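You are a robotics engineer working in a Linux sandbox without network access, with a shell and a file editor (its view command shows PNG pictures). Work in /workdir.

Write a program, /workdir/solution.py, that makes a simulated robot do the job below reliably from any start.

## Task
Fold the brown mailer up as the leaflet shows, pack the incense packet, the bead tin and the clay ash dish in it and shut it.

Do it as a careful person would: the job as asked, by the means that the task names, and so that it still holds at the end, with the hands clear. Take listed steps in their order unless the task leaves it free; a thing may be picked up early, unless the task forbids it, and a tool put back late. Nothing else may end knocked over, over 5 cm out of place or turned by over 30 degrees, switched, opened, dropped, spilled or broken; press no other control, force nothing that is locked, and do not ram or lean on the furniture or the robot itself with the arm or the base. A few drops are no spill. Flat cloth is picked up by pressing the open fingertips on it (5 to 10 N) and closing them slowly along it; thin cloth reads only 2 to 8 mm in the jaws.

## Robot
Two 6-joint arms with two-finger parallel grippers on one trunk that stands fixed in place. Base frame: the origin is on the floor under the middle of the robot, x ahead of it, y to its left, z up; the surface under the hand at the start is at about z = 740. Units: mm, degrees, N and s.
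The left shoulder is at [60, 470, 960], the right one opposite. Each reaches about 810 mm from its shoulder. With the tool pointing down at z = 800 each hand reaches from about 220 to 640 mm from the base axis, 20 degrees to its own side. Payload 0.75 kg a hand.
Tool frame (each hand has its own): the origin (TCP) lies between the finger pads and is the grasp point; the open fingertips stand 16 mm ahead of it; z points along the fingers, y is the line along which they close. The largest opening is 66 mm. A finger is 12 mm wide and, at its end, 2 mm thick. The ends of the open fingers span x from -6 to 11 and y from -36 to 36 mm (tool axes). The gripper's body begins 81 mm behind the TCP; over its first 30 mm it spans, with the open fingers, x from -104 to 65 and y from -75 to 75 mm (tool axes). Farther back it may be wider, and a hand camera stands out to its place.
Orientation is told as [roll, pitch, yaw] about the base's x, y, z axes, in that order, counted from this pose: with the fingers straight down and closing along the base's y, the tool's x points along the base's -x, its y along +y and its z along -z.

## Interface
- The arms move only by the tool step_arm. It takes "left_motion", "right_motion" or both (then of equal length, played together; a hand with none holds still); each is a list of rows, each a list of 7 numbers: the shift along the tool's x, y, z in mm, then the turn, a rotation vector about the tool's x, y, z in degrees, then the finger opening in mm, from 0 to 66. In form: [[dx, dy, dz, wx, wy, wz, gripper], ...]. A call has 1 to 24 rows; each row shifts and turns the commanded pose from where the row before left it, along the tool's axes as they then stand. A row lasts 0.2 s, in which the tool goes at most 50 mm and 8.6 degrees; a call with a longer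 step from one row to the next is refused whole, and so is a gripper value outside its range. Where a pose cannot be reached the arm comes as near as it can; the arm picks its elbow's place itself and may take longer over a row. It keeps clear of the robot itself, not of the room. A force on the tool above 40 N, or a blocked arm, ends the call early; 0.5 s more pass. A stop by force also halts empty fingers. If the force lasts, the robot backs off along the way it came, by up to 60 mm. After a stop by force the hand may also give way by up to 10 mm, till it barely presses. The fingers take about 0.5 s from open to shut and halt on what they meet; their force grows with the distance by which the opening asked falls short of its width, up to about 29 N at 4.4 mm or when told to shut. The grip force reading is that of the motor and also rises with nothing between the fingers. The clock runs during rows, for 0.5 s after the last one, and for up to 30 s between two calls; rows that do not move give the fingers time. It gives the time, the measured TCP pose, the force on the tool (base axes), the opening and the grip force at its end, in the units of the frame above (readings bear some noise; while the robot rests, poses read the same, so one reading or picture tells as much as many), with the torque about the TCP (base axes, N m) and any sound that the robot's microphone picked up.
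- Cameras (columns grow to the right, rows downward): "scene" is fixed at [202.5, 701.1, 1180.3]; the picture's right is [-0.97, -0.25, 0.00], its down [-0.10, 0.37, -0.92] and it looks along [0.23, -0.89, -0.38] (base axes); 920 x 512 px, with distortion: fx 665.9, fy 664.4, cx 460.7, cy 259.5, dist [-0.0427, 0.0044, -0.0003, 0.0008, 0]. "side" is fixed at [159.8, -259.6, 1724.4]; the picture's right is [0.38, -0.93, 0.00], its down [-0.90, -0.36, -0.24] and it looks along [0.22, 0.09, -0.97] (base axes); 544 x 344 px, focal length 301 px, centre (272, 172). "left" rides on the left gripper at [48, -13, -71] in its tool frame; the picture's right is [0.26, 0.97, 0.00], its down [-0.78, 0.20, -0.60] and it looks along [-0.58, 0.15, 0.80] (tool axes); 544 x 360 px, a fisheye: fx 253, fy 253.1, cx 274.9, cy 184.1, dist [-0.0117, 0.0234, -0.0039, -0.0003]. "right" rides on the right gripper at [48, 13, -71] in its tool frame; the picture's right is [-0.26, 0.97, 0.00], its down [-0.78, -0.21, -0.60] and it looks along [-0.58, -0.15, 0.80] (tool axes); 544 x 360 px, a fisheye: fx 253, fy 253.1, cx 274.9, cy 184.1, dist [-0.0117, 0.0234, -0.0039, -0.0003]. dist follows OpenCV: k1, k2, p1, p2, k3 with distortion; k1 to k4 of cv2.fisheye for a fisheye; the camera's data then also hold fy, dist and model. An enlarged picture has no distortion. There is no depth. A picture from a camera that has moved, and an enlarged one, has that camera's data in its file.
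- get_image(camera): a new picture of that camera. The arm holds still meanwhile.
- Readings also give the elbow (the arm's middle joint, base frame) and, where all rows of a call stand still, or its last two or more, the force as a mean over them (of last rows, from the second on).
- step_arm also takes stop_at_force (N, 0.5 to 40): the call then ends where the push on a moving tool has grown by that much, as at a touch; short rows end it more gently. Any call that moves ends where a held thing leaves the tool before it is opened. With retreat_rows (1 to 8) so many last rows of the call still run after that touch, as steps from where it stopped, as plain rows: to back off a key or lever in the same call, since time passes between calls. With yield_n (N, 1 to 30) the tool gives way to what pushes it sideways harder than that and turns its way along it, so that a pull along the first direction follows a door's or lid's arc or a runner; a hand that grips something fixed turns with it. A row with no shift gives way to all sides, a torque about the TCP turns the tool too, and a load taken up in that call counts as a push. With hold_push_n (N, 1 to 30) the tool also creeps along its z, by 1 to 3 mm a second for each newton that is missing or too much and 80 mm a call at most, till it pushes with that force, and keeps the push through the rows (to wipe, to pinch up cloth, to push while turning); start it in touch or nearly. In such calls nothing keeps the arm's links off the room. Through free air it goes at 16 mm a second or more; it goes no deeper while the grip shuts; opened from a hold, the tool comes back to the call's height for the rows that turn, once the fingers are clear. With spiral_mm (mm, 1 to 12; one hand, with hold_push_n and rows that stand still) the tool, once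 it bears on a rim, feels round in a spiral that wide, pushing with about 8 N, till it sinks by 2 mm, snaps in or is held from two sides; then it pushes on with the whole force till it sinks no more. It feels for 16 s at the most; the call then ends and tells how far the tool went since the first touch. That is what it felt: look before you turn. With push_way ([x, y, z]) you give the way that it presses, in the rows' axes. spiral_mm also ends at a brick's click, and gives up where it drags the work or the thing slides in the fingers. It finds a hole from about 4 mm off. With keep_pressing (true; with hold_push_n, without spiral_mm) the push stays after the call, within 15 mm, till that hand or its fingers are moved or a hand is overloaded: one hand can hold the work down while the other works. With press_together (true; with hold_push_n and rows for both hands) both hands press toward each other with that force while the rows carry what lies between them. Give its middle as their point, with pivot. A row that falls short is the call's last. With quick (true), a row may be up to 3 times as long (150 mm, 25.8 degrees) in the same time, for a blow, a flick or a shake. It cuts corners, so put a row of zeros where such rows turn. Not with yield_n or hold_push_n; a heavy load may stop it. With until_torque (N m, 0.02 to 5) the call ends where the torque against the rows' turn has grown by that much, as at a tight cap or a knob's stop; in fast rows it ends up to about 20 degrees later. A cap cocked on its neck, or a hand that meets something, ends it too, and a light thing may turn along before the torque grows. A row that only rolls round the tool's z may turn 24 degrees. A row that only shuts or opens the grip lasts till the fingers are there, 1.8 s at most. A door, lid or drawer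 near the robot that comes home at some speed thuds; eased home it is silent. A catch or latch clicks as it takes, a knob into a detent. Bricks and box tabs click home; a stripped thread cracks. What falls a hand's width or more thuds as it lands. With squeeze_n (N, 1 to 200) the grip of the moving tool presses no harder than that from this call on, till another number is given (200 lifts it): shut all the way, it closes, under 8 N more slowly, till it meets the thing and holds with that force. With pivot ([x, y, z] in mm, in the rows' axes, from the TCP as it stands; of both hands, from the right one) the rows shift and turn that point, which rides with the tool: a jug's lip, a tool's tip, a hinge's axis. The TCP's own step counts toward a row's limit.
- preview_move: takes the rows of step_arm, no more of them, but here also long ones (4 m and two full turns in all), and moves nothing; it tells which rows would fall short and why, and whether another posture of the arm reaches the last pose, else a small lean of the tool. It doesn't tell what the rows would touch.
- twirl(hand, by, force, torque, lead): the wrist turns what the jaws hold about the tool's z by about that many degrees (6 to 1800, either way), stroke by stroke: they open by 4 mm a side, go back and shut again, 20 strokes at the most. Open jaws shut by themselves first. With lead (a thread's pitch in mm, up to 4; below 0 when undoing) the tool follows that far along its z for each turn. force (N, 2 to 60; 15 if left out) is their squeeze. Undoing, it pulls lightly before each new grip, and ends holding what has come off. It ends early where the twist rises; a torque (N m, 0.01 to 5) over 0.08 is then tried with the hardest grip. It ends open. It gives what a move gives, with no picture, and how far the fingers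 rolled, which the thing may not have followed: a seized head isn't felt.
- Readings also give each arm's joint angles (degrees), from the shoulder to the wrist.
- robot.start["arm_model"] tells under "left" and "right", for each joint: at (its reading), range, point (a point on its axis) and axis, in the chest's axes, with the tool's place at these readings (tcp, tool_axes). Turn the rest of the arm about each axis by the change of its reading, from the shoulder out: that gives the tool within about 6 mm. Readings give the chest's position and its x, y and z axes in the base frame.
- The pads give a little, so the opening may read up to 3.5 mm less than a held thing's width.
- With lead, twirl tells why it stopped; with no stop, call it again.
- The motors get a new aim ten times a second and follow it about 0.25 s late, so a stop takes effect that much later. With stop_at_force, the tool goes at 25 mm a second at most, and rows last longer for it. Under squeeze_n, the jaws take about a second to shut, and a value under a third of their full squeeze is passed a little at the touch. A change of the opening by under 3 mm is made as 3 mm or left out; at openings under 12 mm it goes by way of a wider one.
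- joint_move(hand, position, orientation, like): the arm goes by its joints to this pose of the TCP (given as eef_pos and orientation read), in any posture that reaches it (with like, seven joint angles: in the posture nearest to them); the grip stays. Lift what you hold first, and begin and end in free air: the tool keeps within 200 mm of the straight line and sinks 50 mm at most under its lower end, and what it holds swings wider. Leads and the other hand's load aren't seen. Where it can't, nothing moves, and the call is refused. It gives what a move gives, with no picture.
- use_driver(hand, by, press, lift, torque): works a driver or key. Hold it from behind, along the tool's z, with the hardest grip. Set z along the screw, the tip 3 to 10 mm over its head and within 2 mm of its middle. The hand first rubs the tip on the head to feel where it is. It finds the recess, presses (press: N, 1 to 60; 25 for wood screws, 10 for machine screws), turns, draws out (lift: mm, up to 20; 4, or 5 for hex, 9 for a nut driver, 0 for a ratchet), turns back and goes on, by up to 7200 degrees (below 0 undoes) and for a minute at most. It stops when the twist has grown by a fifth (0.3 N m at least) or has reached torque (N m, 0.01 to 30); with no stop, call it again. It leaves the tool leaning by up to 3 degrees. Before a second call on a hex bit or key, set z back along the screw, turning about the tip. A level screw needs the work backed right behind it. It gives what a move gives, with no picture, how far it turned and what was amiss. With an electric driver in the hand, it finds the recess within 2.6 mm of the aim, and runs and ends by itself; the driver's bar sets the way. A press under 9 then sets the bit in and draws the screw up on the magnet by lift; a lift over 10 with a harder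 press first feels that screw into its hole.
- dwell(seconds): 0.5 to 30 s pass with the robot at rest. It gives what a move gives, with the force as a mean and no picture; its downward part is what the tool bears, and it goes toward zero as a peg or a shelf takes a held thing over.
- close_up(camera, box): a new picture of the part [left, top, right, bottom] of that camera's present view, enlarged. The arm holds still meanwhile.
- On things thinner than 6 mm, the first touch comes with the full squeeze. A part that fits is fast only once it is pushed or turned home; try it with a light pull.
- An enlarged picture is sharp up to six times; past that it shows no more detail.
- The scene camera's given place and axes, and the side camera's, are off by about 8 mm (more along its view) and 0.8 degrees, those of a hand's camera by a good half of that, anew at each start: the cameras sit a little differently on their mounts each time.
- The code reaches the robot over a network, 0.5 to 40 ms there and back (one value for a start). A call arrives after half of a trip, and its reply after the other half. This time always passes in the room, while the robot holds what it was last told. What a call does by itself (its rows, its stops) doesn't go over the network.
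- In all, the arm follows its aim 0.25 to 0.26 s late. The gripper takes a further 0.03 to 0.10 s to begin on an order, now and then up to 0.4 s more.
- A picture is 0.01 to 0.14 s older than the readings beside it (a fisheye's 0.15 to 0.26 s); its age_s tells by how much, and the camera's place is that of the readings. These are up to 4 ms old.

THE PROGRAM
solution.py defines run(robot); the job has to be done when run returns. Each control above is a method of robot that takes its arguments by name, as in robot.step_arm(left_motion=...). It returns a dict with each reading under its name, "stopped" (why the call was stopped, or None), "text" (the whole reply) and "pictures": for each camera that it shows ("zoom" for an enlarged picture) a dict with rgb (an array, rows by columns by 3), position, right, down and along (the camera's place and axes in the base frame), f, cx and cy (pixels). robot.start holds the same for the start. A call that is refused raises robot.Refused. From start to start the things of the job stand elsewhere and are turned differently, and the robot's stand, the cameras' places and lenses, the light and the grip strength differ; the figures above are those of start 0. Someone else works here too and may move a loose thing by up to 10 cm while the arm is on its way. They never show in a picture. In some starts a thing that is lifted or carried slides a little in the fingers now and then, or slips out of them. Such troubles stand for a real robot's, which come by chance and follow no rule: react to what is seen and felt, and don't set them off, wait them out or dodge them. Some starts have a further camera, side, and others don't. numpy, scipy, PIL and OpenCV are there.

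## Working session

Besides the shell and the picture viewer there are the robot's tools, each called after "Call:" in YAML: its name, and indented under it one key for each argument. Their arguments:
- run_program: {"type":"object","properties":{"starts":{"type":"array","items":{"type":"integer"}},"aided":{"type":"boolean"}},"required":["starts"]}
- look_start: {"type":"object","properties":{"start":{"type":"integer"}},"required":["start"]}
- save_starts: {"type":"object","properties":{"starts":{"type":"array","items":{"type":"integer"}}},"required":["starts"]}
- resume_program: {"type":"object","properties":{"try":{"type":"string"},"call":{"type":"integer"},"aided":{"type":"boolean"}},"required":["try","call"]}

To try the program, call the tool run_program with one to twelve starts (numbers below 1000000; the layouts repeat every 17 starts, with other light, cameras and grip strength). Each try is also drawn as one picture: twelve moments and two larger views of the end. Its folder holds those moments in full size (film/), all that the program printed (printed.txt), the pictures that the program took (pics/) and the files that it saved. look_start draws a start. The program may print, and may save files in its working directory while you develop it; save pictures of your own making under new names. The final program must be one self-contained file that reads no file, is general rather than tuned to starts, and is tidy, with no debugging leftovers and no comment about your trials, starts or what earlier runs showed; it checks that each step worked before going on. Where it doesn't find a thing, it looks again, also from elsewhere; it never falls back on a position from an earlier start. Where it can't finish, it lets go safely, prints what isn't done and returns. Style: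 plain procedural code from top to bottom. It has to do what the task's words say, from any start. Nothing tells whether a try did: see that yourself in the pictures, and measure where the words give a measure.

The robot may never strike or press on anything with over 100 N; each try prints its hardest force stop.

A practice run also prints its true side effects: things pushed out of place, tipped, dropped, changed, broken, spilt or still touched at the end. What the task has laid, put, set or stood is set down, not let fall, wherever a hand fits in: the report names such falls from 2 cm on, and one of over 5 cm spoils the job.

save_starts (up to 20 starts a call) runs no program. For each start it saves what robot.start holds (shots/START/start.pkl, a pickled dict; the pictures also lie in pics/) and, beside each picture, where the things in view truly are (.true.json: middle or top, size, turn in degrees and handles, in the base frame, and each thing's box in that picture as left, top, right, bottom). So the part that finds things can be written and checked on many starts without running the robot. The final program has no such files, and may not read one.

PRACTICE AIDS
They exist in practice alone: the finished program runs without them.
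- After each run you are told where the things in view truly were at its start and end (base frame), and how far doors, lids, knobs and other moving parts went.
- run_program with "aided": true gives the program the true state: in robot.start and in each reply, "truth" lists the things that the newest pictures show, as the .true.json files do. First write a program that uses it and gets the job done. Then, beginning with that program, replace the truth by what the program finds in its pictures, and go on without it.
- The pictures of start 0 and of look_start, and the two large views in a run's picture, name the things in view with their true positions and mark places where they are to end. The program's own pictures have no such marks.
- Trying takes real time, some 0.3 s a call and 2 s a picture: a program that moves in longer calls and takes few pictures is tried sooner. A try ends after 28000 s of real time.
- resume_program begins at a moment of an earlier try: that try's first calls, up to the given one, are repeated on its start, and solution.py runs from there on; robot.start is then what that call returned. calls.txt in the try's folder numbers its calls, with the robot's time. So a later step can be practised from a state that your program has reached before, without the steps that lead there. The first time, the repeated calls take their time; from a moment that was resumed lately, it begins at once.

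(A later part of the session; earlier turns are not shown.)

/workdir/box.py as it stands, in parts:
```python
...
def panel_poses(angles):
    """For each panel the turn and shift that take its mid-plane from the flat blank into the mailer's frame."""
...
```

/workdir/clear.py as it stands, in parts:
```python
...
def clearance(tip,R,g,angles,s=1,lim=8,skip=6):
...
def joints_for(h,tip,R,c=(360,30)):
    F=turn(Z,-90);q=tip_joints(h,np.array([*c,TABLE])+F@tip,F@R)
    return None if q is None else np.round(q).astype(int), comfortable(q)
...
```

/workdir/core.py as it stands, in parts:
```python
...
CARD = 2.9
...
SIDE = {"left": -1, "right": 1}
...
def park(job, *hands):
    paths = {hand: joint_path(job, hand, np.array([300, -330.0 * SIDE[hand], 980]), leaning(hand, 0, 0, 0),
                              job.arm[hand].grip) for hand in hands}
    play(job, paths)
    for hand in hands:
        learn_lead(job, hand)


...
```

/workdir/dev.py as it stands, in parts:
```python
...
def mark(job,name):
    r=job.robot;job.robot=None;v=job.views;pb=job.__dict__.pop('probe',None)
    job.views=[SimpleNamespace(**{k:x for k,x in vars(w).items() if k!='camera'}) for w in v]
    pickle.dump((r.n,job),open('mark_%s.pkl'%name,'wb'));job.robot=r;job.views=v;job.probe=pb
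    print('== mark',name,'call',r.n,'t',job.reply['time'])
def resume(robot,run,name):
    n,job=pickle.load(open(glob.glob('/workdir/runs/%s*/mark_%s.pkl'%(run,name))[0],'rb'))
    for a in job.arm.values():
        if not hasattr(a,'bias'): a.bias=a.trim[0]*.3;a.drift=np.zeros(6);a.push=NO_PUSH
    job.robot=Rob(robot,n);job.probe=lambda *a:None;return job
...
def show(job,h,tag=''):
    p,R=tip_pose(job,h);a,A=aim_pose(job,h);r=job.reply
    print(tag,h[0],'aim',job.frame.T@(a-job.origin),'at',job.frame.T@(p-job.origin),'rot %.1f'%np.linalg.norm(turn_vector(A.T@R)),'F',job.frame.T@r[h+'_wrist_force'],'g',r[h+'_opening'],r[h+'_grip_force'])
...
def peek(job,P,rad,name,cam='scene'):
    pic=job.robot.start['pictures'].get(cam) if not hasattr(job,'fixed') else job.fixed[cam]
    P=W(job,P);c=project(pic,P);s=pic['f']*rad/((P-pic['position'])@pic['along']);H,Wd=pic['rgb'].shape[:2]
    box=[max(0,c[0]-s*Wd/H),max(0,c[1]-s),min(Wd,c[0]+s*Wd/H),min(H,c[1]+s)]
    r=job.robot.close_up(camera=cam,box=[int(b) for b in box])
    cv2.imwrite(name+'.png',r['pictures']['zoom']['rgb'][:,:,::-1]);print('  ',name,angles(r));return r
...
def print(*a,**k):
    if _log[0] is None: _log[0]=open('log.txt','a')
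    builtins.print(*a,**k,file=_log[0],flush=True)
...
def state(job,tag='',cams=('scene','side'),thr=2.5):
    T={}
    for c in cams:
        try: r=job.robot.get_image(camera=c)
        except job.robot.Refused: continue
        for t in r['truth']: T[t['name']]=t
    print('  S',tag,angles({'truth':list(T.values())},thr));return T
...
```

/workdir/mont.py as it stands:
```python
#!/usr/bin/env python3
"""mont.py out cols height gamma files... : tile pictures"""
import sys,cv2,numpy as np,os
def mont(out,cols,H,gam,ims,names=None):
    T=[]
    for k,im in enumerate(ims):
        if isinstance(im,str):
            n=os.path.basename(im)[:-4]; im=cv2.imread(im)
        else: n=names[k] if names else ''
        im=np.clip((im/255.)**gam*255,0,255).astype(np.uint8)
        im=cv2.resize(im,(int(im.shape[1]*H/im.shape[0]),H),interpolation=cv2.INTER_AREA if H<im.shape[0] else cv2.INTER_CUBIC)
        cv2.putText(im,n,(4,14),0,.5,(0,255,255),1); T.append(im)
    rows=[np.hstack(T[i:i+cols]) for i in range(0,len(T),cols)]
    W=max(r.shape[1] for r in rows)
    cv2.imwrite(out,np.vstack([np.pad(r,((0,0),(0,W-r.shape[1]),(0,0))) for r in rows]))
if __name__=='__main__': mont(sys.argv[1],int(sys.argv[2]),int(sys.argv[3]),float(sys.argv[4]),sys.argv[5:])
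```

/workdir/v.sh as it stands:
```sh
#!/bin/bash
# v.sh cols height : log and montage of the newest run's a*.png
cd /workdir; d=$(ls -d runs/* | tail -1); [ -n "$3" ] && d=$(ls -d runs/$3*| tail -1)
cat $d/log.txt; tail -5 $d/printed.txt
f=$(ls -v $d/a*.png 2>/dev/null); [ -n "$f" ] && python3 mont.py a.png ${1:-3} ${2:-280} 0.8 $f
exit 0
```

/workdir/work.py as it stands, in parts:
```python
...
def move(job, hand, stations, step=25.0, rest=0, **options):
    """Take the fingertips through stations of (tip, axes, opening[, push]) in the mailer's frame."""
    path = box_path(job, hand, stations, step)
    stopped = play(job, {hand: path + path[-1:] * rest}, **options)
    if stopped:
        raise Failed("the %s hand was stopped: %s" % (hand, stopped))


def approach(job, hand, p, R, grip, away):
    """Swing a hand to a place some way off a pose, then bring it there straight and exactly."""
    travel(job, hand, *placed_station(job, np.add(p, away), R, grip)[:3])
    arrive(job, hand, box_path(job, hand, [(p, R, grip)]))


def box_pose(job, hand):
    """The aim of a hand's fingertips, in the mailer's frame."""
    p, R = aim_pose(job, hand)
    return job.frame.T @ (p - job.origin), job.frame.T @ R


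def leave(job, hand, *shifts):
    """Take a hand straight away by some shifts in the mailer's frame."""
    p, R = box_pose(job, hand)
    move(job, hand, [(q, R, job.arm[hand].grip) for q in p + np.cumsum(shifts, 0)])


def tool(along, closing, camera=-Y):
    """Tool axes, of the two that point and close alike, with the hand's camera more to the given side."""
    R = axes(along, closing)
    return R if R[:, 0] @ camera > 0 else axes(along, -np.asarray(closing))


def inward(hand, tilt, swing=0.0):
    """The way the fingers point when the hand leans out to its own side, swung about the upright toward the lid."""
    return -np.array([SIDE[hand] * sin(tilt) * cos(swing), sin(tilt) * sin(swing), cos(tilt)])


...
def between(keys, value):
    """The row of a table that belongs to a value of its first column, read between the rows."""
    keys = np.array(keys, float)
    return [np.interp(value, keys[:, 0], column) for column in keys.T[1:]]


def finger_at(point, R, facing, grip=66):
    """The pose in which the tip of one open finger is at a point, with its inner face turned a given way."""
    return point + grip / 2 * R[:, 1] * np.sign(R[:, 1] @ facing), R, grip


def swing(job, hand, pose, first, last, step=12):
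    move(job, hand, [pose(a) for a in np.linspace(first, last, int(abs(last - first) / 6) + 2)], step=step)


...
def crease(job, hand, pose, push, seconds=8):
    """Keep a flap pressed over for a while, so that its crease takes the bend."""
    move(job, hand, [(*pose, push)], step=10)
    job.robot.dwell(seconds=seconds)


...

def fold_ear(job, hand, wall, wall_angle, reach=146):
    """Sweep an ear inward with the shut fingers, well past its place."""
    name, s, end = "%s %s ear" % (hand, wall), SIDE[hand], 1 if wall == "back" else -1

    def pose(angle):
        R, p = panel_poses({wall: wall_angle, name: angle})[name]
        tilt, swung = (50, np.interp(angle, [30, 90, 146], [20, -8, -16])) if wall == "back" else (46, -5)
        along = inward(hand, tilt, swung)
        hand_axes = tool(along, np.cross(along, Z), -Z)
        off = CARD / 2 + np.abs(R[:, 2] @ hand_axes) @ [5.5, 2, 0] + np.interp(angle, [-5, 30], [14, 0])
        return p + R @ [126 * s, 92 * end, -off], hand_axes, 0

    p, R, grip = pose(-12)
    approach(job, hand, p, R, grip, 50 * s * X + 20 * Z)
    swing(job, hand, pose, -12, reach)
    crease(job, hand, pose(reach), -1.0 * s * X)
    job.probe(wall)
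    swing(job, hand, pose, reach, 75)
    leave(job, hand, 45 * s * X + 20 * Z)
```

Call:
resume_program:
  try: "023_start4"
  call: 63
  aided: true

```text
start 4: the program ran to its end; ended at 289 s after 101 calls; force stops 0; side effects: mailer right side is still touched; picture: runs/039_start4/film.png
truly, at the start (base frame, mm): brown mailer middle [373.0, -67.0, 741.0], turned -77.0 degrees; incense packet middle [321.0, -357.0, 749.0], turned 145.0 degrees; brown mailer inside top [377.0, -66.0, 743.0], turned -77.0 degrees; bead tin middle [567.0, 291.0, 749.0], turned 32.0 degrees; clay ash dish middle [567.0, -237.0, 748.0], turned -143.0 degrees; brown mailer left outer wall middle [345.0, 55.0, 741.0], turned to -0.0 degrees (shut 90.0, open 0.0); brown mailer left wall top middle [337.0, 89.0, 741.0], turned to 0.0 degrees (shut 90.0, open 0.0); brown mailer left inner wall middle [329.0, 122.0, 741.0], turned to 0.0 degrees (shut 90.0, open 0.0); brown mailer left back ear middle [429.0, 63.0, 741.0], turned to 0.0 degrees (shut 90.0, open 0.0); brown mailer left front ear middle [265.0, 25.0, 741.0], turned to -0.0 degrees (shut 90.0, open 0.0); brown mailer right front ear middle [317.0, -197.0, 741.0], turned to -0.0 degrees (shut 90.0, open 0.0); brown mailer right wall top middle [410.0, -222.0, 741.0], turned to 0.0 degrees (shut 90.0, open 0.0); brown mailer right outer wall middle [402.0, -188.0, 741.0], turned to -0.0 degrees (shut 90.0, open 0.0); brown mailer right inner wall middle [418.0, -256.0, 741.0], turned to 0.0 degrees (shut 90.0, open 0.0); brown mailer back wall middle [457.0, -47.0, 741.0], turned to -0.0 degrees (shut 90.0, open 0.0); brown mailer front wall middle [290.0, -86.0, 741.0], turned to 0.0 degrees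 (shut 90.0, open 0.0)
truly, at the end (base frame, mm): brown mailer middle [377.0, 18.0, 742.0], turned -89.0 degrees; incense packet middle [321.0, -357.0, 749.0], turned 145.0 degrees; brown mailer inside top [381.0, 18.0, 743.0], turned -89.0 degrees; bead tin middle [567.0, 291.0, 749.0], turned 32.0 degrees; clay ash dish middle [567.0, -237.0, 748.0], turned -143.0 degrees; brown mailer right wall top middle [379.0, -142.0, 741.0], turned to 1.5 degrees (shut 90.0, open 0.0); brown mailer right outer wall middle [378.0, -107.0, 741.0], turned to -0.1 degrees (shut 90.0, open 0.0); brown mailer right inner wall middle [379.0, -176.0, 742.0], turned to -0.0 degrees (shut 90.0, open 0.0); brown mailer right front ear middle [320.0, -97.0, 771.0], turned to -1.0 degrees (shut 90.0, open 0.0); brown mailer right back ear middle [437.0, -95.0, 771.0], turned to -1.2 degrees (shut 90.0, open 0.0); brown mailer right lid wing middle [448.0, -87.0, 856.0], turned to 0.9 degrees (shut 90.0, open 0.0); brown mailer front wall middle [319.0, 17.0, 772.0], turned to 82.5 degrees (shut 90.0, open 0.0); brown mailer back wall middle [435.0, 19.0, 773.0], turned to 81.6 degrees (shut 90.0, open 0.0); brown mailer lid middle [447.0, 19.0, 856.0], turned to 0.4 degrees (shut 90.0, open 0.0); brown mailer tuck flap middle [458.0, 19.0, 935.0], turned to -0.0 degrees (shut 90.0, open 0.0); brown mailer left front ear middle [318.0, 131.0, 771.0], turned to 0.1 degrees (shut 90.0, open 0.0)
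truly, parts that move: brown mailer left outer wall turns from 90 (shut) to 0 (open) degrees: -0 at the start, -1.9 to 0.1 on the way, 0 at the end; brown mailer left wall top turns from 90 (shut) to 0 (open) degrees: 0 at the start, 0 to 1.3 on the way, 1.2 at the end; brown mailer left inner wall turns from 90 (shut) to 0 (open) degrees: 0 at the start, -0.1 to 1 on the way, 1 at the end; brown mailer left back ear turns from 90 (shut) to 0 (open) degrees: 0 at the start, -13.4 to 2.5 on the way, 0.5 at the end; brown mailer left front ear turns from 90 (shut) to 0 (open) degrees: -0 at the start, -7.4 to 3.7 on the way, 0.1 at the end; brown mailer right front ear turns from 90 (shut) to 0 (open) degrees: -0 at the start, -7.4 to 0.1 on the way, -1 at the end; brown mailer right wall top turns from 90 (shut) to 0 (open) degrees: 0 at the start, 0 to 1.5 on the way, 1.5 at the end; brown mailer right outer wall turns from 90 (shut) to 0 (open) degrees: -0 at the start, -0.2 to 1.8 on the way, -0.1 at the end
```

```bash
cd /workdir && ./v.sh 2 300
```

```text
  S lie fw=21.9 bw=35.6 [([371.0, 20.0, 742.0], -89.0, 0)]
  S front fw=82.5 [([373.0, 20.0, 742.0], -89.0, 0)]
== mark front call 107 t 177.6
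  S lift  [([372.0, 21.0, 742.0], -89.0, 0)]
  S lie  [([371.0, 21.0, 742.0], -88.0, 0)]
   a1 rwt=1.5 rfe=-1.1 rbe=-1.0 lbe=-1.0 rlw=0.9 [([371.0, 21.0, 742.0], -88.0, 0)]
== mark walls call 134 t 234.3
 l aim [-63.   34.5  42.1] at [-80.4  44.4  42.9] rot 1.1 F [-24.2  -9.3  13.6] g 0.0 23.2
   a2back rwt=1.5 row=0.9 lbe=1.0 rbe=-1.3 llw=6.2 rfe=-1.0 low=-1.9 rlw=0.9 lwt=1.2 lfe=-1.0 [([382.0, 15.0, 743.0], -91.0, 1)]
  S  llw=6.2 [([382.0, 15.0, 743.0], -91.0, 1)]
 l aim [-62.8 -34.8  42.1] at [-60.7 -36.8  43.4] rot 0.6 F [-2.2 -2.   1.6] g 0.0 23.1
   a2front rwt=1.5 lfe=1.9 rfe=-1.0 fw=112.2 rbe=-1.2 lwt=1.3 lbe=0.5 bw=82.1 [([376.0, 18.0, 742.0], -89.0, 0)]
  S  fw=112.2 bw=82.1 [([376.0, 18.0, 742.0], -89.0, 0)]
   a3 rwt=1.5 rfe=-1.0 rbe=-1.2 rlw=0.9 fw=82.5 bw=81.6 [([377.0, 18.0, 742.0], -89.0, 0)]
  S  fw=82.5 bw=81.6 [([377.0, 18.0, 742.0], -89.0, 0)]
== mark lears call 164 t 289.0
```

View /workdir/a.png

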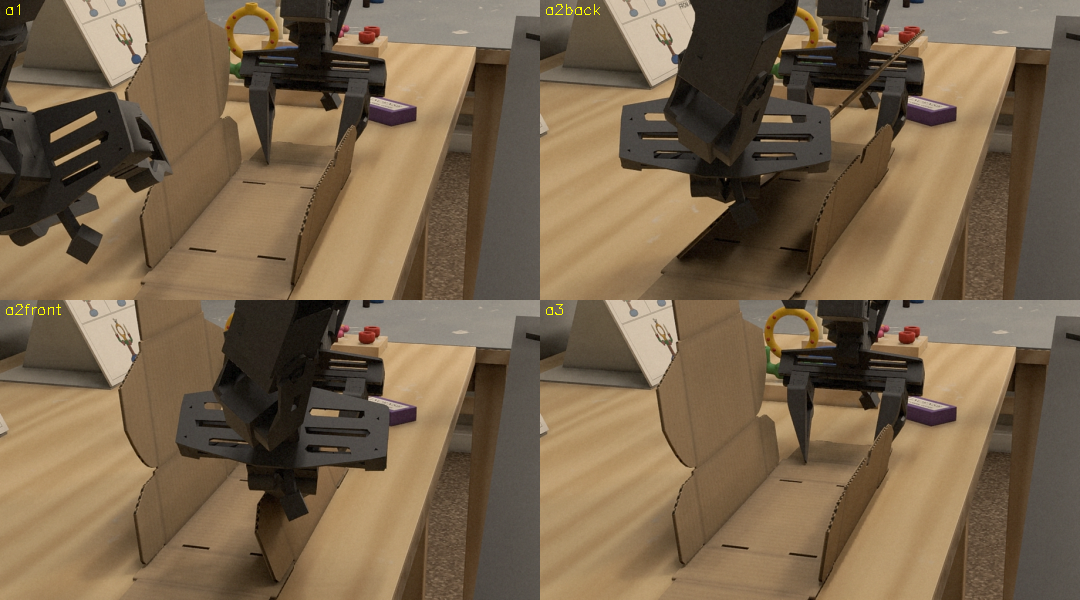

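```bash
cd /workdir && python3 - <<'E'
s=open('work.py').read()
a=s.index('def fold_ear')
s=s[:a]+'''def behind_ear(hand, wall, wall_angle, angle):
    """A pose with one fingertip low on an ear's outer face; a push higher up would bend the wall instead."""
    name, s, end = "%s %s ear" % (hand, wall), SIDE[hand], 1 if wall == "back" else -1
    R, p = panel_poses({wall: wall_angle, name: angle})[name]
    tilt, swung, grip = between({"back": [(10, 50, 22, 40), (60, 50, 10, 22), (90, 50, -2, 20), (125, 50, -12, 0)],
                                 "front": [(10, 48, -14, 40), (60, 48, -8, 22), (90, 48, -5, 20), (125, 48, 0, 0)]}[wall],
                                angle)
    along = inward(hand, tilt, swung)
    hand_axes = tool(along, np.cross(along, Z), -Z)
    off = CARD / 2 + abs(R[:, 2] @ hand_axes[:, 0]) * 5.5
    return finger_at(p + R @ [130 * s, 68 * end, -off], hand_axes, -end * Y, grip)


def fold_ear(job, hand, wall, wall_angle, reach=148):
    """Sweep an ear inward, well past its place."""
    s = SIDE[hand]

    def pose(angle):
        return behind_ear(hand, wall, wall_angle, angle)

    p, R, grip = pose(-24)
    approach(job, hand, p, R, grip, 50 * s * X + 20 * Z)
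    swing(job, hand, pose, -24, 40)
    job.probe(wall)
    swing(job, hand, pose, 40, reach)
    crease(job, hand, pose(reach), -1.0 * s * X)
    job.probe(wall)
    swing(job, hand, pose, reach, 125)
    leave(job, hand, 25 * s * X + 3 * Z, 55 * s * X + 25 * Z)
'''
open('work.py','w').write(s)
E
cat > t1.py <<'E'
from work import *
from clear import *
np.set_printoptions(precision=0,suppress=True)
for w in('back','front'):
  for a in(-24,10,40,70,100,125,148):
    p,R,g=behind_ear('left',w,82,a);ang={'front':82,'back':82,'left %s ear'%w:max(a,0)}
    if w=='front': ang['left back ear']=85
    print(w,a,p,joints_for('left',p,R,(365,20))[0],clearance(p,R,g,ang,-1,lim=10))
E
python3 t1.py
cat > solution.py <<'E'
import sys; sys.path.insert(0,'/workdir')
from dev import *
def run(robot):
    job=resume(robot,'039_start4','walls');k=[0]
    def probe(n):
        k[0]+=1;show(job,'left');peek(job,[0,0,50],130,'a%d'%k[0])
    job.probe=probe
    fold_ear(job,'left','back',82);fold_ear(job,'left','front',82)
    park(job,'left');peek(job,[0,0,50],130,'a9');state(job)
    mark(job,'lears')
E
```

```text
back -24 [-133.   55.   13.] [  21   47   93   61   61 -132] []
back 10 [-138.   34.   16.] [  22   44   99   63   59 -135] ['f+/left back ear -9(d8)']
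back 40 [-127.   20.   18.] [  24   40  107   72   53 -138] ['f+/left back ear 3(d8)']
back 70 [-110.   10.   20.] [  28   37  113   85   45 -140] ['f+/left back ear 4(d8)']
back 100 [-87.   9.  21.] [  34   36  117  102   38 -144] ['f+/left back ear 4(d8)', 'f-/left back ear 8(d8)']
back 125 [-71.  21.  20.] [  37   36  116  113   33 -146] ['f+/left back ear 2(d8)', 'f-/left back ear 4(d8)', 'rail/left wing 10(d91)']
back 148 [-58.  32.  19.] [  37   38  112  110   32 -142] ['f+/back 10(d52)', 'f+/left back ear -18(d8)', 'f+/left wing 7(d62)', 'f-/left back ear 4(d8)', 'rail/left front ear 7(d91)', 'rail/left wing -1(d91)']
front -24 [-131.  -54.   13.] [  38   30  137  132   38 -167] []
front 10 [-135.  -33.   16.] [  35   30  134  126   37 -162] ['f-/left front ear -9(d8)']
front 40 [-126.  -20.   18.] [  33   31  129  115   37 -156] ['f-/left front ear 2(d8)']
front 70 [-110.  -10.   20.] [  34   32  124  107   36 -149] ['f-/left front ear 3(d8)']
front 100 [-88.  -9.  21.] [  35   34  119  102   36 -144] ['f+/left front ear 9(d8)', 'f+/left back ear 1(d21)', 'f-/left front ear 3(d8)']
front 125 [-70. -21.  20.] [  38   35  117   99   36 -142] ['f+/left front ear 4(d8)', 'f-/left front ear -14(d8)']
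front 148 [-58. -33.  19.] [  41   35  118  102   35 -143] ['f+/left front ear 3(d8)', 'f-/front 1(d54)', 'f-/left front ear -24(d8)']
```

Call:
resume_program:
  try: "039_start4"
  call: 134
  aided: true

```text
start 4: the program ran to its end; ended at 290 s after 29 calls; force stops 0; side effects: mailer right side is still touched; picture: runs/040_start4/film.png
truly, at the start (base frame, mm): brown mailer middle [373.0, -67.0, 741.0], turned -77.0 degrees; incense packet middle [321.0, -357.0, 749.0], turned 145.0 degrees; brown mailer inside top [377.0, -66.0, 743.0], turned -77.0 degrees; bead tin middle [567.0, 291.0, 749.0], turned 32.0 degrees; clay ash dish middle [567.0, -237.0, 748.0], turned -143.0 degrees; brown mailer left outer wall middle [345.0, 55.0, 741.0], turned to -0.0 degrees (shut 90.0, open 0.0); brown mailer left wall top middle [337.0, 89.0, 741.0], turned to 0.0 degrees (shut 90.0, open 0.0); brown mailer left inner wall middle [329.0, 122.0, 741.0], turned to 0.0 degrees (shut 90.0, open 0.0); brown mailer left back ear middle [429.0, 63.0, 741.0], turned to 0.0 degrees (shut 90.0, open 0.0); brown mailer left front ear middle [265.0, 25.0, 741.0], turned to -0.0 degrees (shut 90.0, open 0.0); brown mailer right front ear middle [317.0, -197.0, 741.0], turned to -0.0 degrees (shut 90.0, open 0.0); brown mailer right wall top middle [410.0, -222.0, 741.0], turned to 0.0 degrees (shut 90.0, open 0.0); brown mailer right outer wall middle [402.0, -188.0, 741.0], turned to -0.0 degrees (shut 90.0, open 0.0); brown mailer right inner wall middle [418.0, -256.0, 741.0], turned to 0.0 degrees (shut 90.0, open 0.0); brown mailer back wall middle [457.0, -47.0, 741.0], turned to -0.0 degrees (shut 90.0, open 0.0); brown mailer front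 wall middle [290.0, -86.0, 741.0], turned to 0.0 degrees (shut 90.0, open 0.0)
truly, at the end (base frame, mm): brown mailer middle [371.0, 22.0, 742.0], turned -88.0 degrees; incense packet middle [321.0, -357.0, 749.0], turned 145.0 degrees; brown mailer inside top [375.0, 22.0, 743.0], turned -88.0 degrees; bead tin middle [567.0, 291.0, 749.0], turned 32.0 degrees; clay ash dish middle [567.0, -237.0, 748.0], turned -143.0 degrees; brown mailer right wall top middle [376.0, -138.0, 741.0], turned to 1.6 degrees (shut 90.0, open 0.0); brown mailer right outer wall middle [375.0, -103.0, 741.0], turned to -0.2 degrees (shut 90.0, open 0.0); brown mailer right inner wall middle [377.0, -172.0, 742.0], turned to -0.0 degrees (shut 90.0, open 0.0); brown mailer right front ear middle [313.0, -94.0, 771.0], turned to -1.0 degrees (shut 90.0, open 0.0); brown mailer right back ear middle [437.0, -90.0, 770.0], turned to -0.9 degrees (shut 90.0, open 0.0); brown mailer right lid wing middle [459.0, -81.0, 853.0], turned to 0.9 degrees (shut 90.0, open 0.0); brown mailer front wall middle [310.0, 20.0, 772.0], turned to 76.7 degrees (shut 90.0, open 0.0); brown mailer back wall middle [434.0, 24.0, 772.0], turned to 74.2 degrees (shut 90.0, open 0.0); brown mailer lid middle [456.0, 24.0, 853.0], turned to 0.3 degrees (shut 90.0, open 0.0); brown mailer left front ear middle [331.0, 111.0, 776.0], turned to 89.6 degrees (shut 90.0, open 0.0); brown mailer left back ear middle [408.0, 114.0, 777.0], turned to 87.7 degrees (shut 90.0, open 0.0)
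truly, parts that move: brown mailer left outer wall turns from 90 (shut) to 0 (open) degrees: -0 at the start, -0.2 to 0.1 on the way, 0 at the end; brown mailer left wall top turns from 90 (shut) to 0 (open) degrees: 0 at the start, 0 to 0.2 on the way, 0.1 at the end; brown mailer left inner wall turns from 90 (shut) to 0 (open) degrees: 0 at the start, -0.1 to 0 on the way, -0.1 at the end; brown mailer left back ear turns from 90 (shut) to 0 (open) degrees: 0 at the start, -13.4 to 147.8 on the way, 87.7 at the end; brown mailer left front ear turns from 90 (shut) to 0 (open) degrees: -0 at the start, -7.4 to 150.9 on the way, 89.6 at the end; brown mailer right front ear turns from 90 (shut) to 0 (open) degrees: -0 at the start, -7.4 to 0.1 on the way, -1 at the end; brown mailer right wall top turns from 90 (shut) to 0 (open) degrees: 0 at the start, 0 to 1.6 on the way, 1.6 at the end; brown mailer right outer wall turns from 90 (shut) to 0 (open) degrees: -0 at the start, -0.2 to 1.8 on the way, -0.2 at the end
```

```bash
cd /workdir && ./v.sh 3 280
```

```text
 l aim [-127.4   20.    18.4] at [-131.7   22.7   17.1] rot 0.1 F [ 0.3  4.1 -2.8] g 29.4 0.2
   a1 rwt=1.5 lbe=35.3 rfe=-1.0 rbe=-0.9 lfe=-1.0 [([371.0, 22.0, 742.0], -88.0, 0)]
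 l aim [-57.9  32.1  18.7] at [-59.1  31.7  17.8] rot 0.3 F [-2.6 -2.4  2.4] g 0.0 23.0
   a2 lbe=147.8 rwt=1.5 rfe=-1.0 bw=74.3 rbe=-0.9 lfe=-1.0 [([371.0, 22.0, 742.0], -88.0, 0)]
 l aim [-126.3  -19.7   18.4] at [-127.6  -24.    16.2] rot 0.6 F [-2.7 -3.4  0.9] g 29.4 0.7
   a3 rwt=1.5 lfe=32.3 rfe=-1.0 rbe=-0.9 lbe=87.7 rlw=0.9 [([371.0, 22.0, 742.0], -88.0, 0)]
 l aim [-57.6 -32.5  18.6] at [-58.9 -31.3  18.9] rot 0.1 F [-1.3  1.6  1. ] g 0.0 23.1
   a4 lfe=150.9 rwt=1.5 rfe=-1.0 fw=76.7 lbe=87.7 rbe=-0.9 bw=74.2 [([371.0, 22.0, 742.0], -88.0, 0)]
   a9 rwt=1.6 rfe=-1.0 rbe=-0.9 rlw=0.9 fw=76.7 bw=74.2 lfe=89.6 lbe=87.7 [([371.0, 22.0, 742.0], -88.0, 0)]
  S  fw=76.7 bw=74.2 lfe=89.6 lbe=87.7 [([371.0, 22.0, 742.0], -88.0, 0)]
== mark lears call 163 t 289.5
```

View /workdir/a.png

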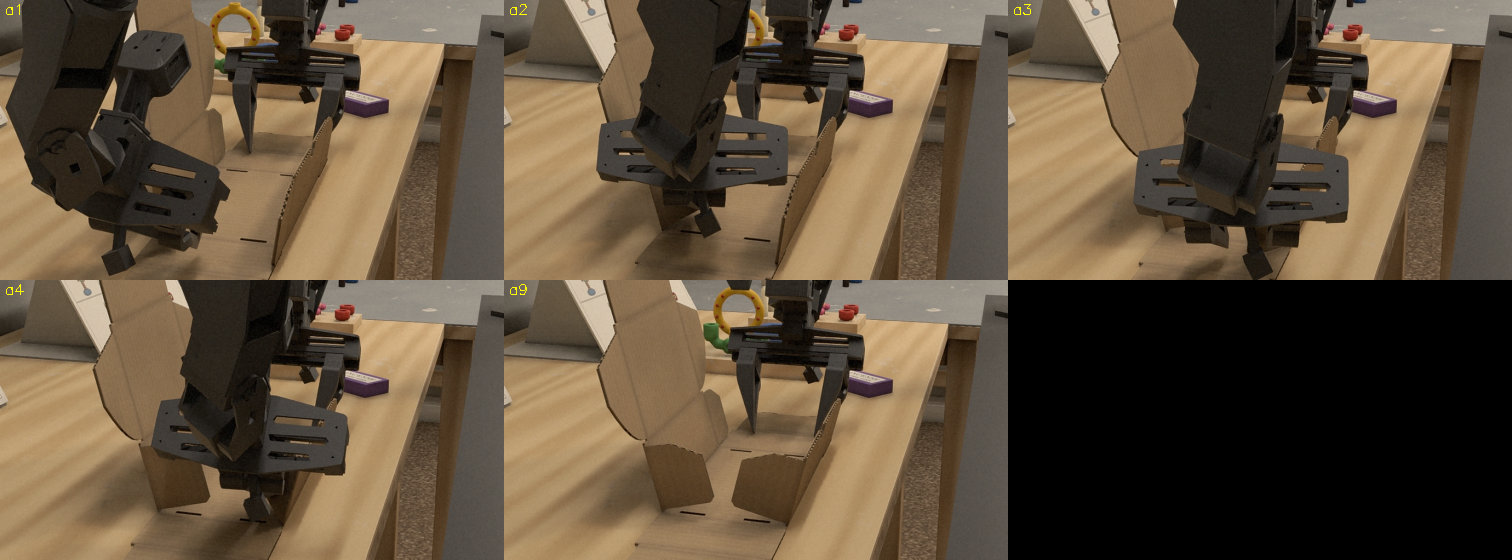

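```bash
cd /workdir && cat >> work.py <<'E'


def hold_floor(job, hand):
    """Press the mailer's floor down from inside, well to the hand's own side."""
    R = tool(inward(hand, 7), X, Y)
    p = np.array([SIDE[hand] * 40, -12, CARD + 1])
    approach(job, hand, p + 5 * Z, R, 0, -90 * R[:, 2])
    move(job, hand, [(p, R, 0), (p, R, 0, -20 * Z)], step=6)


def leave_floor(job, hand):
    p, R = box_pose(job, hand)
    move(job, hand, [(p, R, 0), (p - 8 * R[:, 2], R, 0)], step=6)
    leave(job, hand, -85 * R[:, 2], 70 * SIDE[hand] * X)


def side_point(hand, outer, top, inner, reach):
    """A point on the outer face of the inner wall, some way from its crease."""
    R, p = panel_poses({hand + " outer": outer, hand + " top": top, hand + " inner": inner})[hand + " inner"]
    return p + R @ [SIDE[hand] * (163.2 + reach), -10, -CARD / 2]


def side_tool(hand, tilt):
    return tool(inward(hand, tilt), X, Y)


def roll_side(job, hand):
    """Raise a side wall, roll its inner wall over the ears and pinch it home."""
    s, R = SIDE[hand], side_tool(hand, 60)
    start = np.array([238 * s, -10, 4.5])
    approach(job, hand, *finger_at(start, R, Z), 50 * Z)
    stations = [finger_at(start - 28 * s * X, R, Z)]
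    stations += [finger_at(side_point(hand, outer, 3, 18, 40), R, Z) for outer in range(5, 95, 8)]
    move(job, hand, stations, step=14)
    job.probe("raised")
    point = side_point(hand, 91, 30, 20, 38)
    move(job, hand, [finger_at(side_point(hand, 91, 16, 20, 39), R, Z), finger_at(point, R, Z)]
         + [finger_at(point, R, Z, grip) for grip in (50, 34, 17, 0, 0)]
         + [finger_at(point, side_tool(hand, 33), -Z, grip) for grip in (0, 14, 28, 42, 56)], step=14)
    job.probe("swapped")

    def astride(top, inner, depth):
        one, two = side_point(hand, 90, top, inner, 38), np.array([96 * s, -10, depth])
        return (one + two) / 2, tool(np.cross(s * Y, two - one), X, Y), np.linalg.norm(two - one)

    move(job, hand, [astride(50, 20, 55), astride(70, 20, 46)], step=10)
    job.probe("level")
    leave_floor(job, OTHER[hand])
    move(job, hand, [astride(85, 25, 40), astride(90, 45, 34)], step=10)
    job.probe("down")
    move(job, hand, [astride(90, 60, 30), astride(90, 75, 27)], step=10)
    job.probe("nearly")
    p, R = np.array([89.7 * s, -10, 24]), side_tool(hand, 0)
    move(job, hand, [(p, R, 0)], rest=5)
    job.probe("shut")
    move(job, hand, [(p, R, 30), (p, R, 30), (p + 70 * Z, R, 30)])
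E
cat > t1.py <<'E'
from work import *
from clear import *
np.set_printoptions(precision=1,suppress=True)
hand='left';s=-1
for top,inner,depth in((30,20,65),(50,20,55),(70,20,46),(85,25,40),(90,45,34),(90,60,30),(90,75,27)):
    one, two = side_point(hand, 90, top, inner, 38), np.array([96 * s, -10, depth])
    R=tool(np.cross(s * Y, two - one), X, Y)
    print(one,two,R[:,2],np.linalg.norm(two-one),joints_for(hand,(one+two)/2,R))
R=side_tool(hand,60)
for o in(5,45,91): print(joints_for(hand,*finger_at(side_point(hand, o, 3, 18, 40), R, Z)[:2]))
print(joints_for('right',np.array([40,-12,4.]),tool(inward('right', 7), X, Y),(371,22)))
E
python3 t1.py
```

```text
[-61.5 -10.   96. ] [-96 -10  65] [ 0.7  0.  -0.7] 46.397635141156336 (array([ 37,  23, 118,  74,  34, 155]), np.True_)
[-52.6 -10.   83.3] [-96 -10  55] [ 0.5  0.  -0.8] 51.7953159604995 (array([ 41,  24, 113,  54,  31, 177]), np.False_)
[-48.6 -10.   68.3] [-96 -10  46] [ 0.4  0.  -0.9] 52.36114243332973 (array([  44,   26,  109,   35,   32, -164]), np.True_)
[-50.  -10.   53.4] [-96 -10  40] [ 0.3  0.  -1. ] 47.89775573594934 (array([  47,   29,  103,   18,   38, -147]), np.True_)
[-58.3 -10.   38.6] [-96 -10  34] [ 0.1  0.  -1. ] 37.97563240605525 (array([  50,   32,   97,    6,   45, -135]), np.True_)
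[-65.9 -10.   32.3] [-96 -10  30] [ 0.1  0.  -1. ] 30.141038963299494 (array([  50,   34,   96,    4,   47, -132]), np.True_)
[-75.  -10.   28.1] [-96 -10  27] [ 0.1  0.  -1. ] 21.065516665510636 (array([  50,   34,   96,    3,   48, -132]), np.True_)
(array([ 14,  31, 132,  93,  57, 110]), np.True_)
(array([ 21,  20, 130,  91,  54, 126]), np.True_)
(array([ 34,  20, 122,  95,  46, 135]), np.True_)
(array([  55,   48,   73,    5,   53, -128]), np.True_)
```

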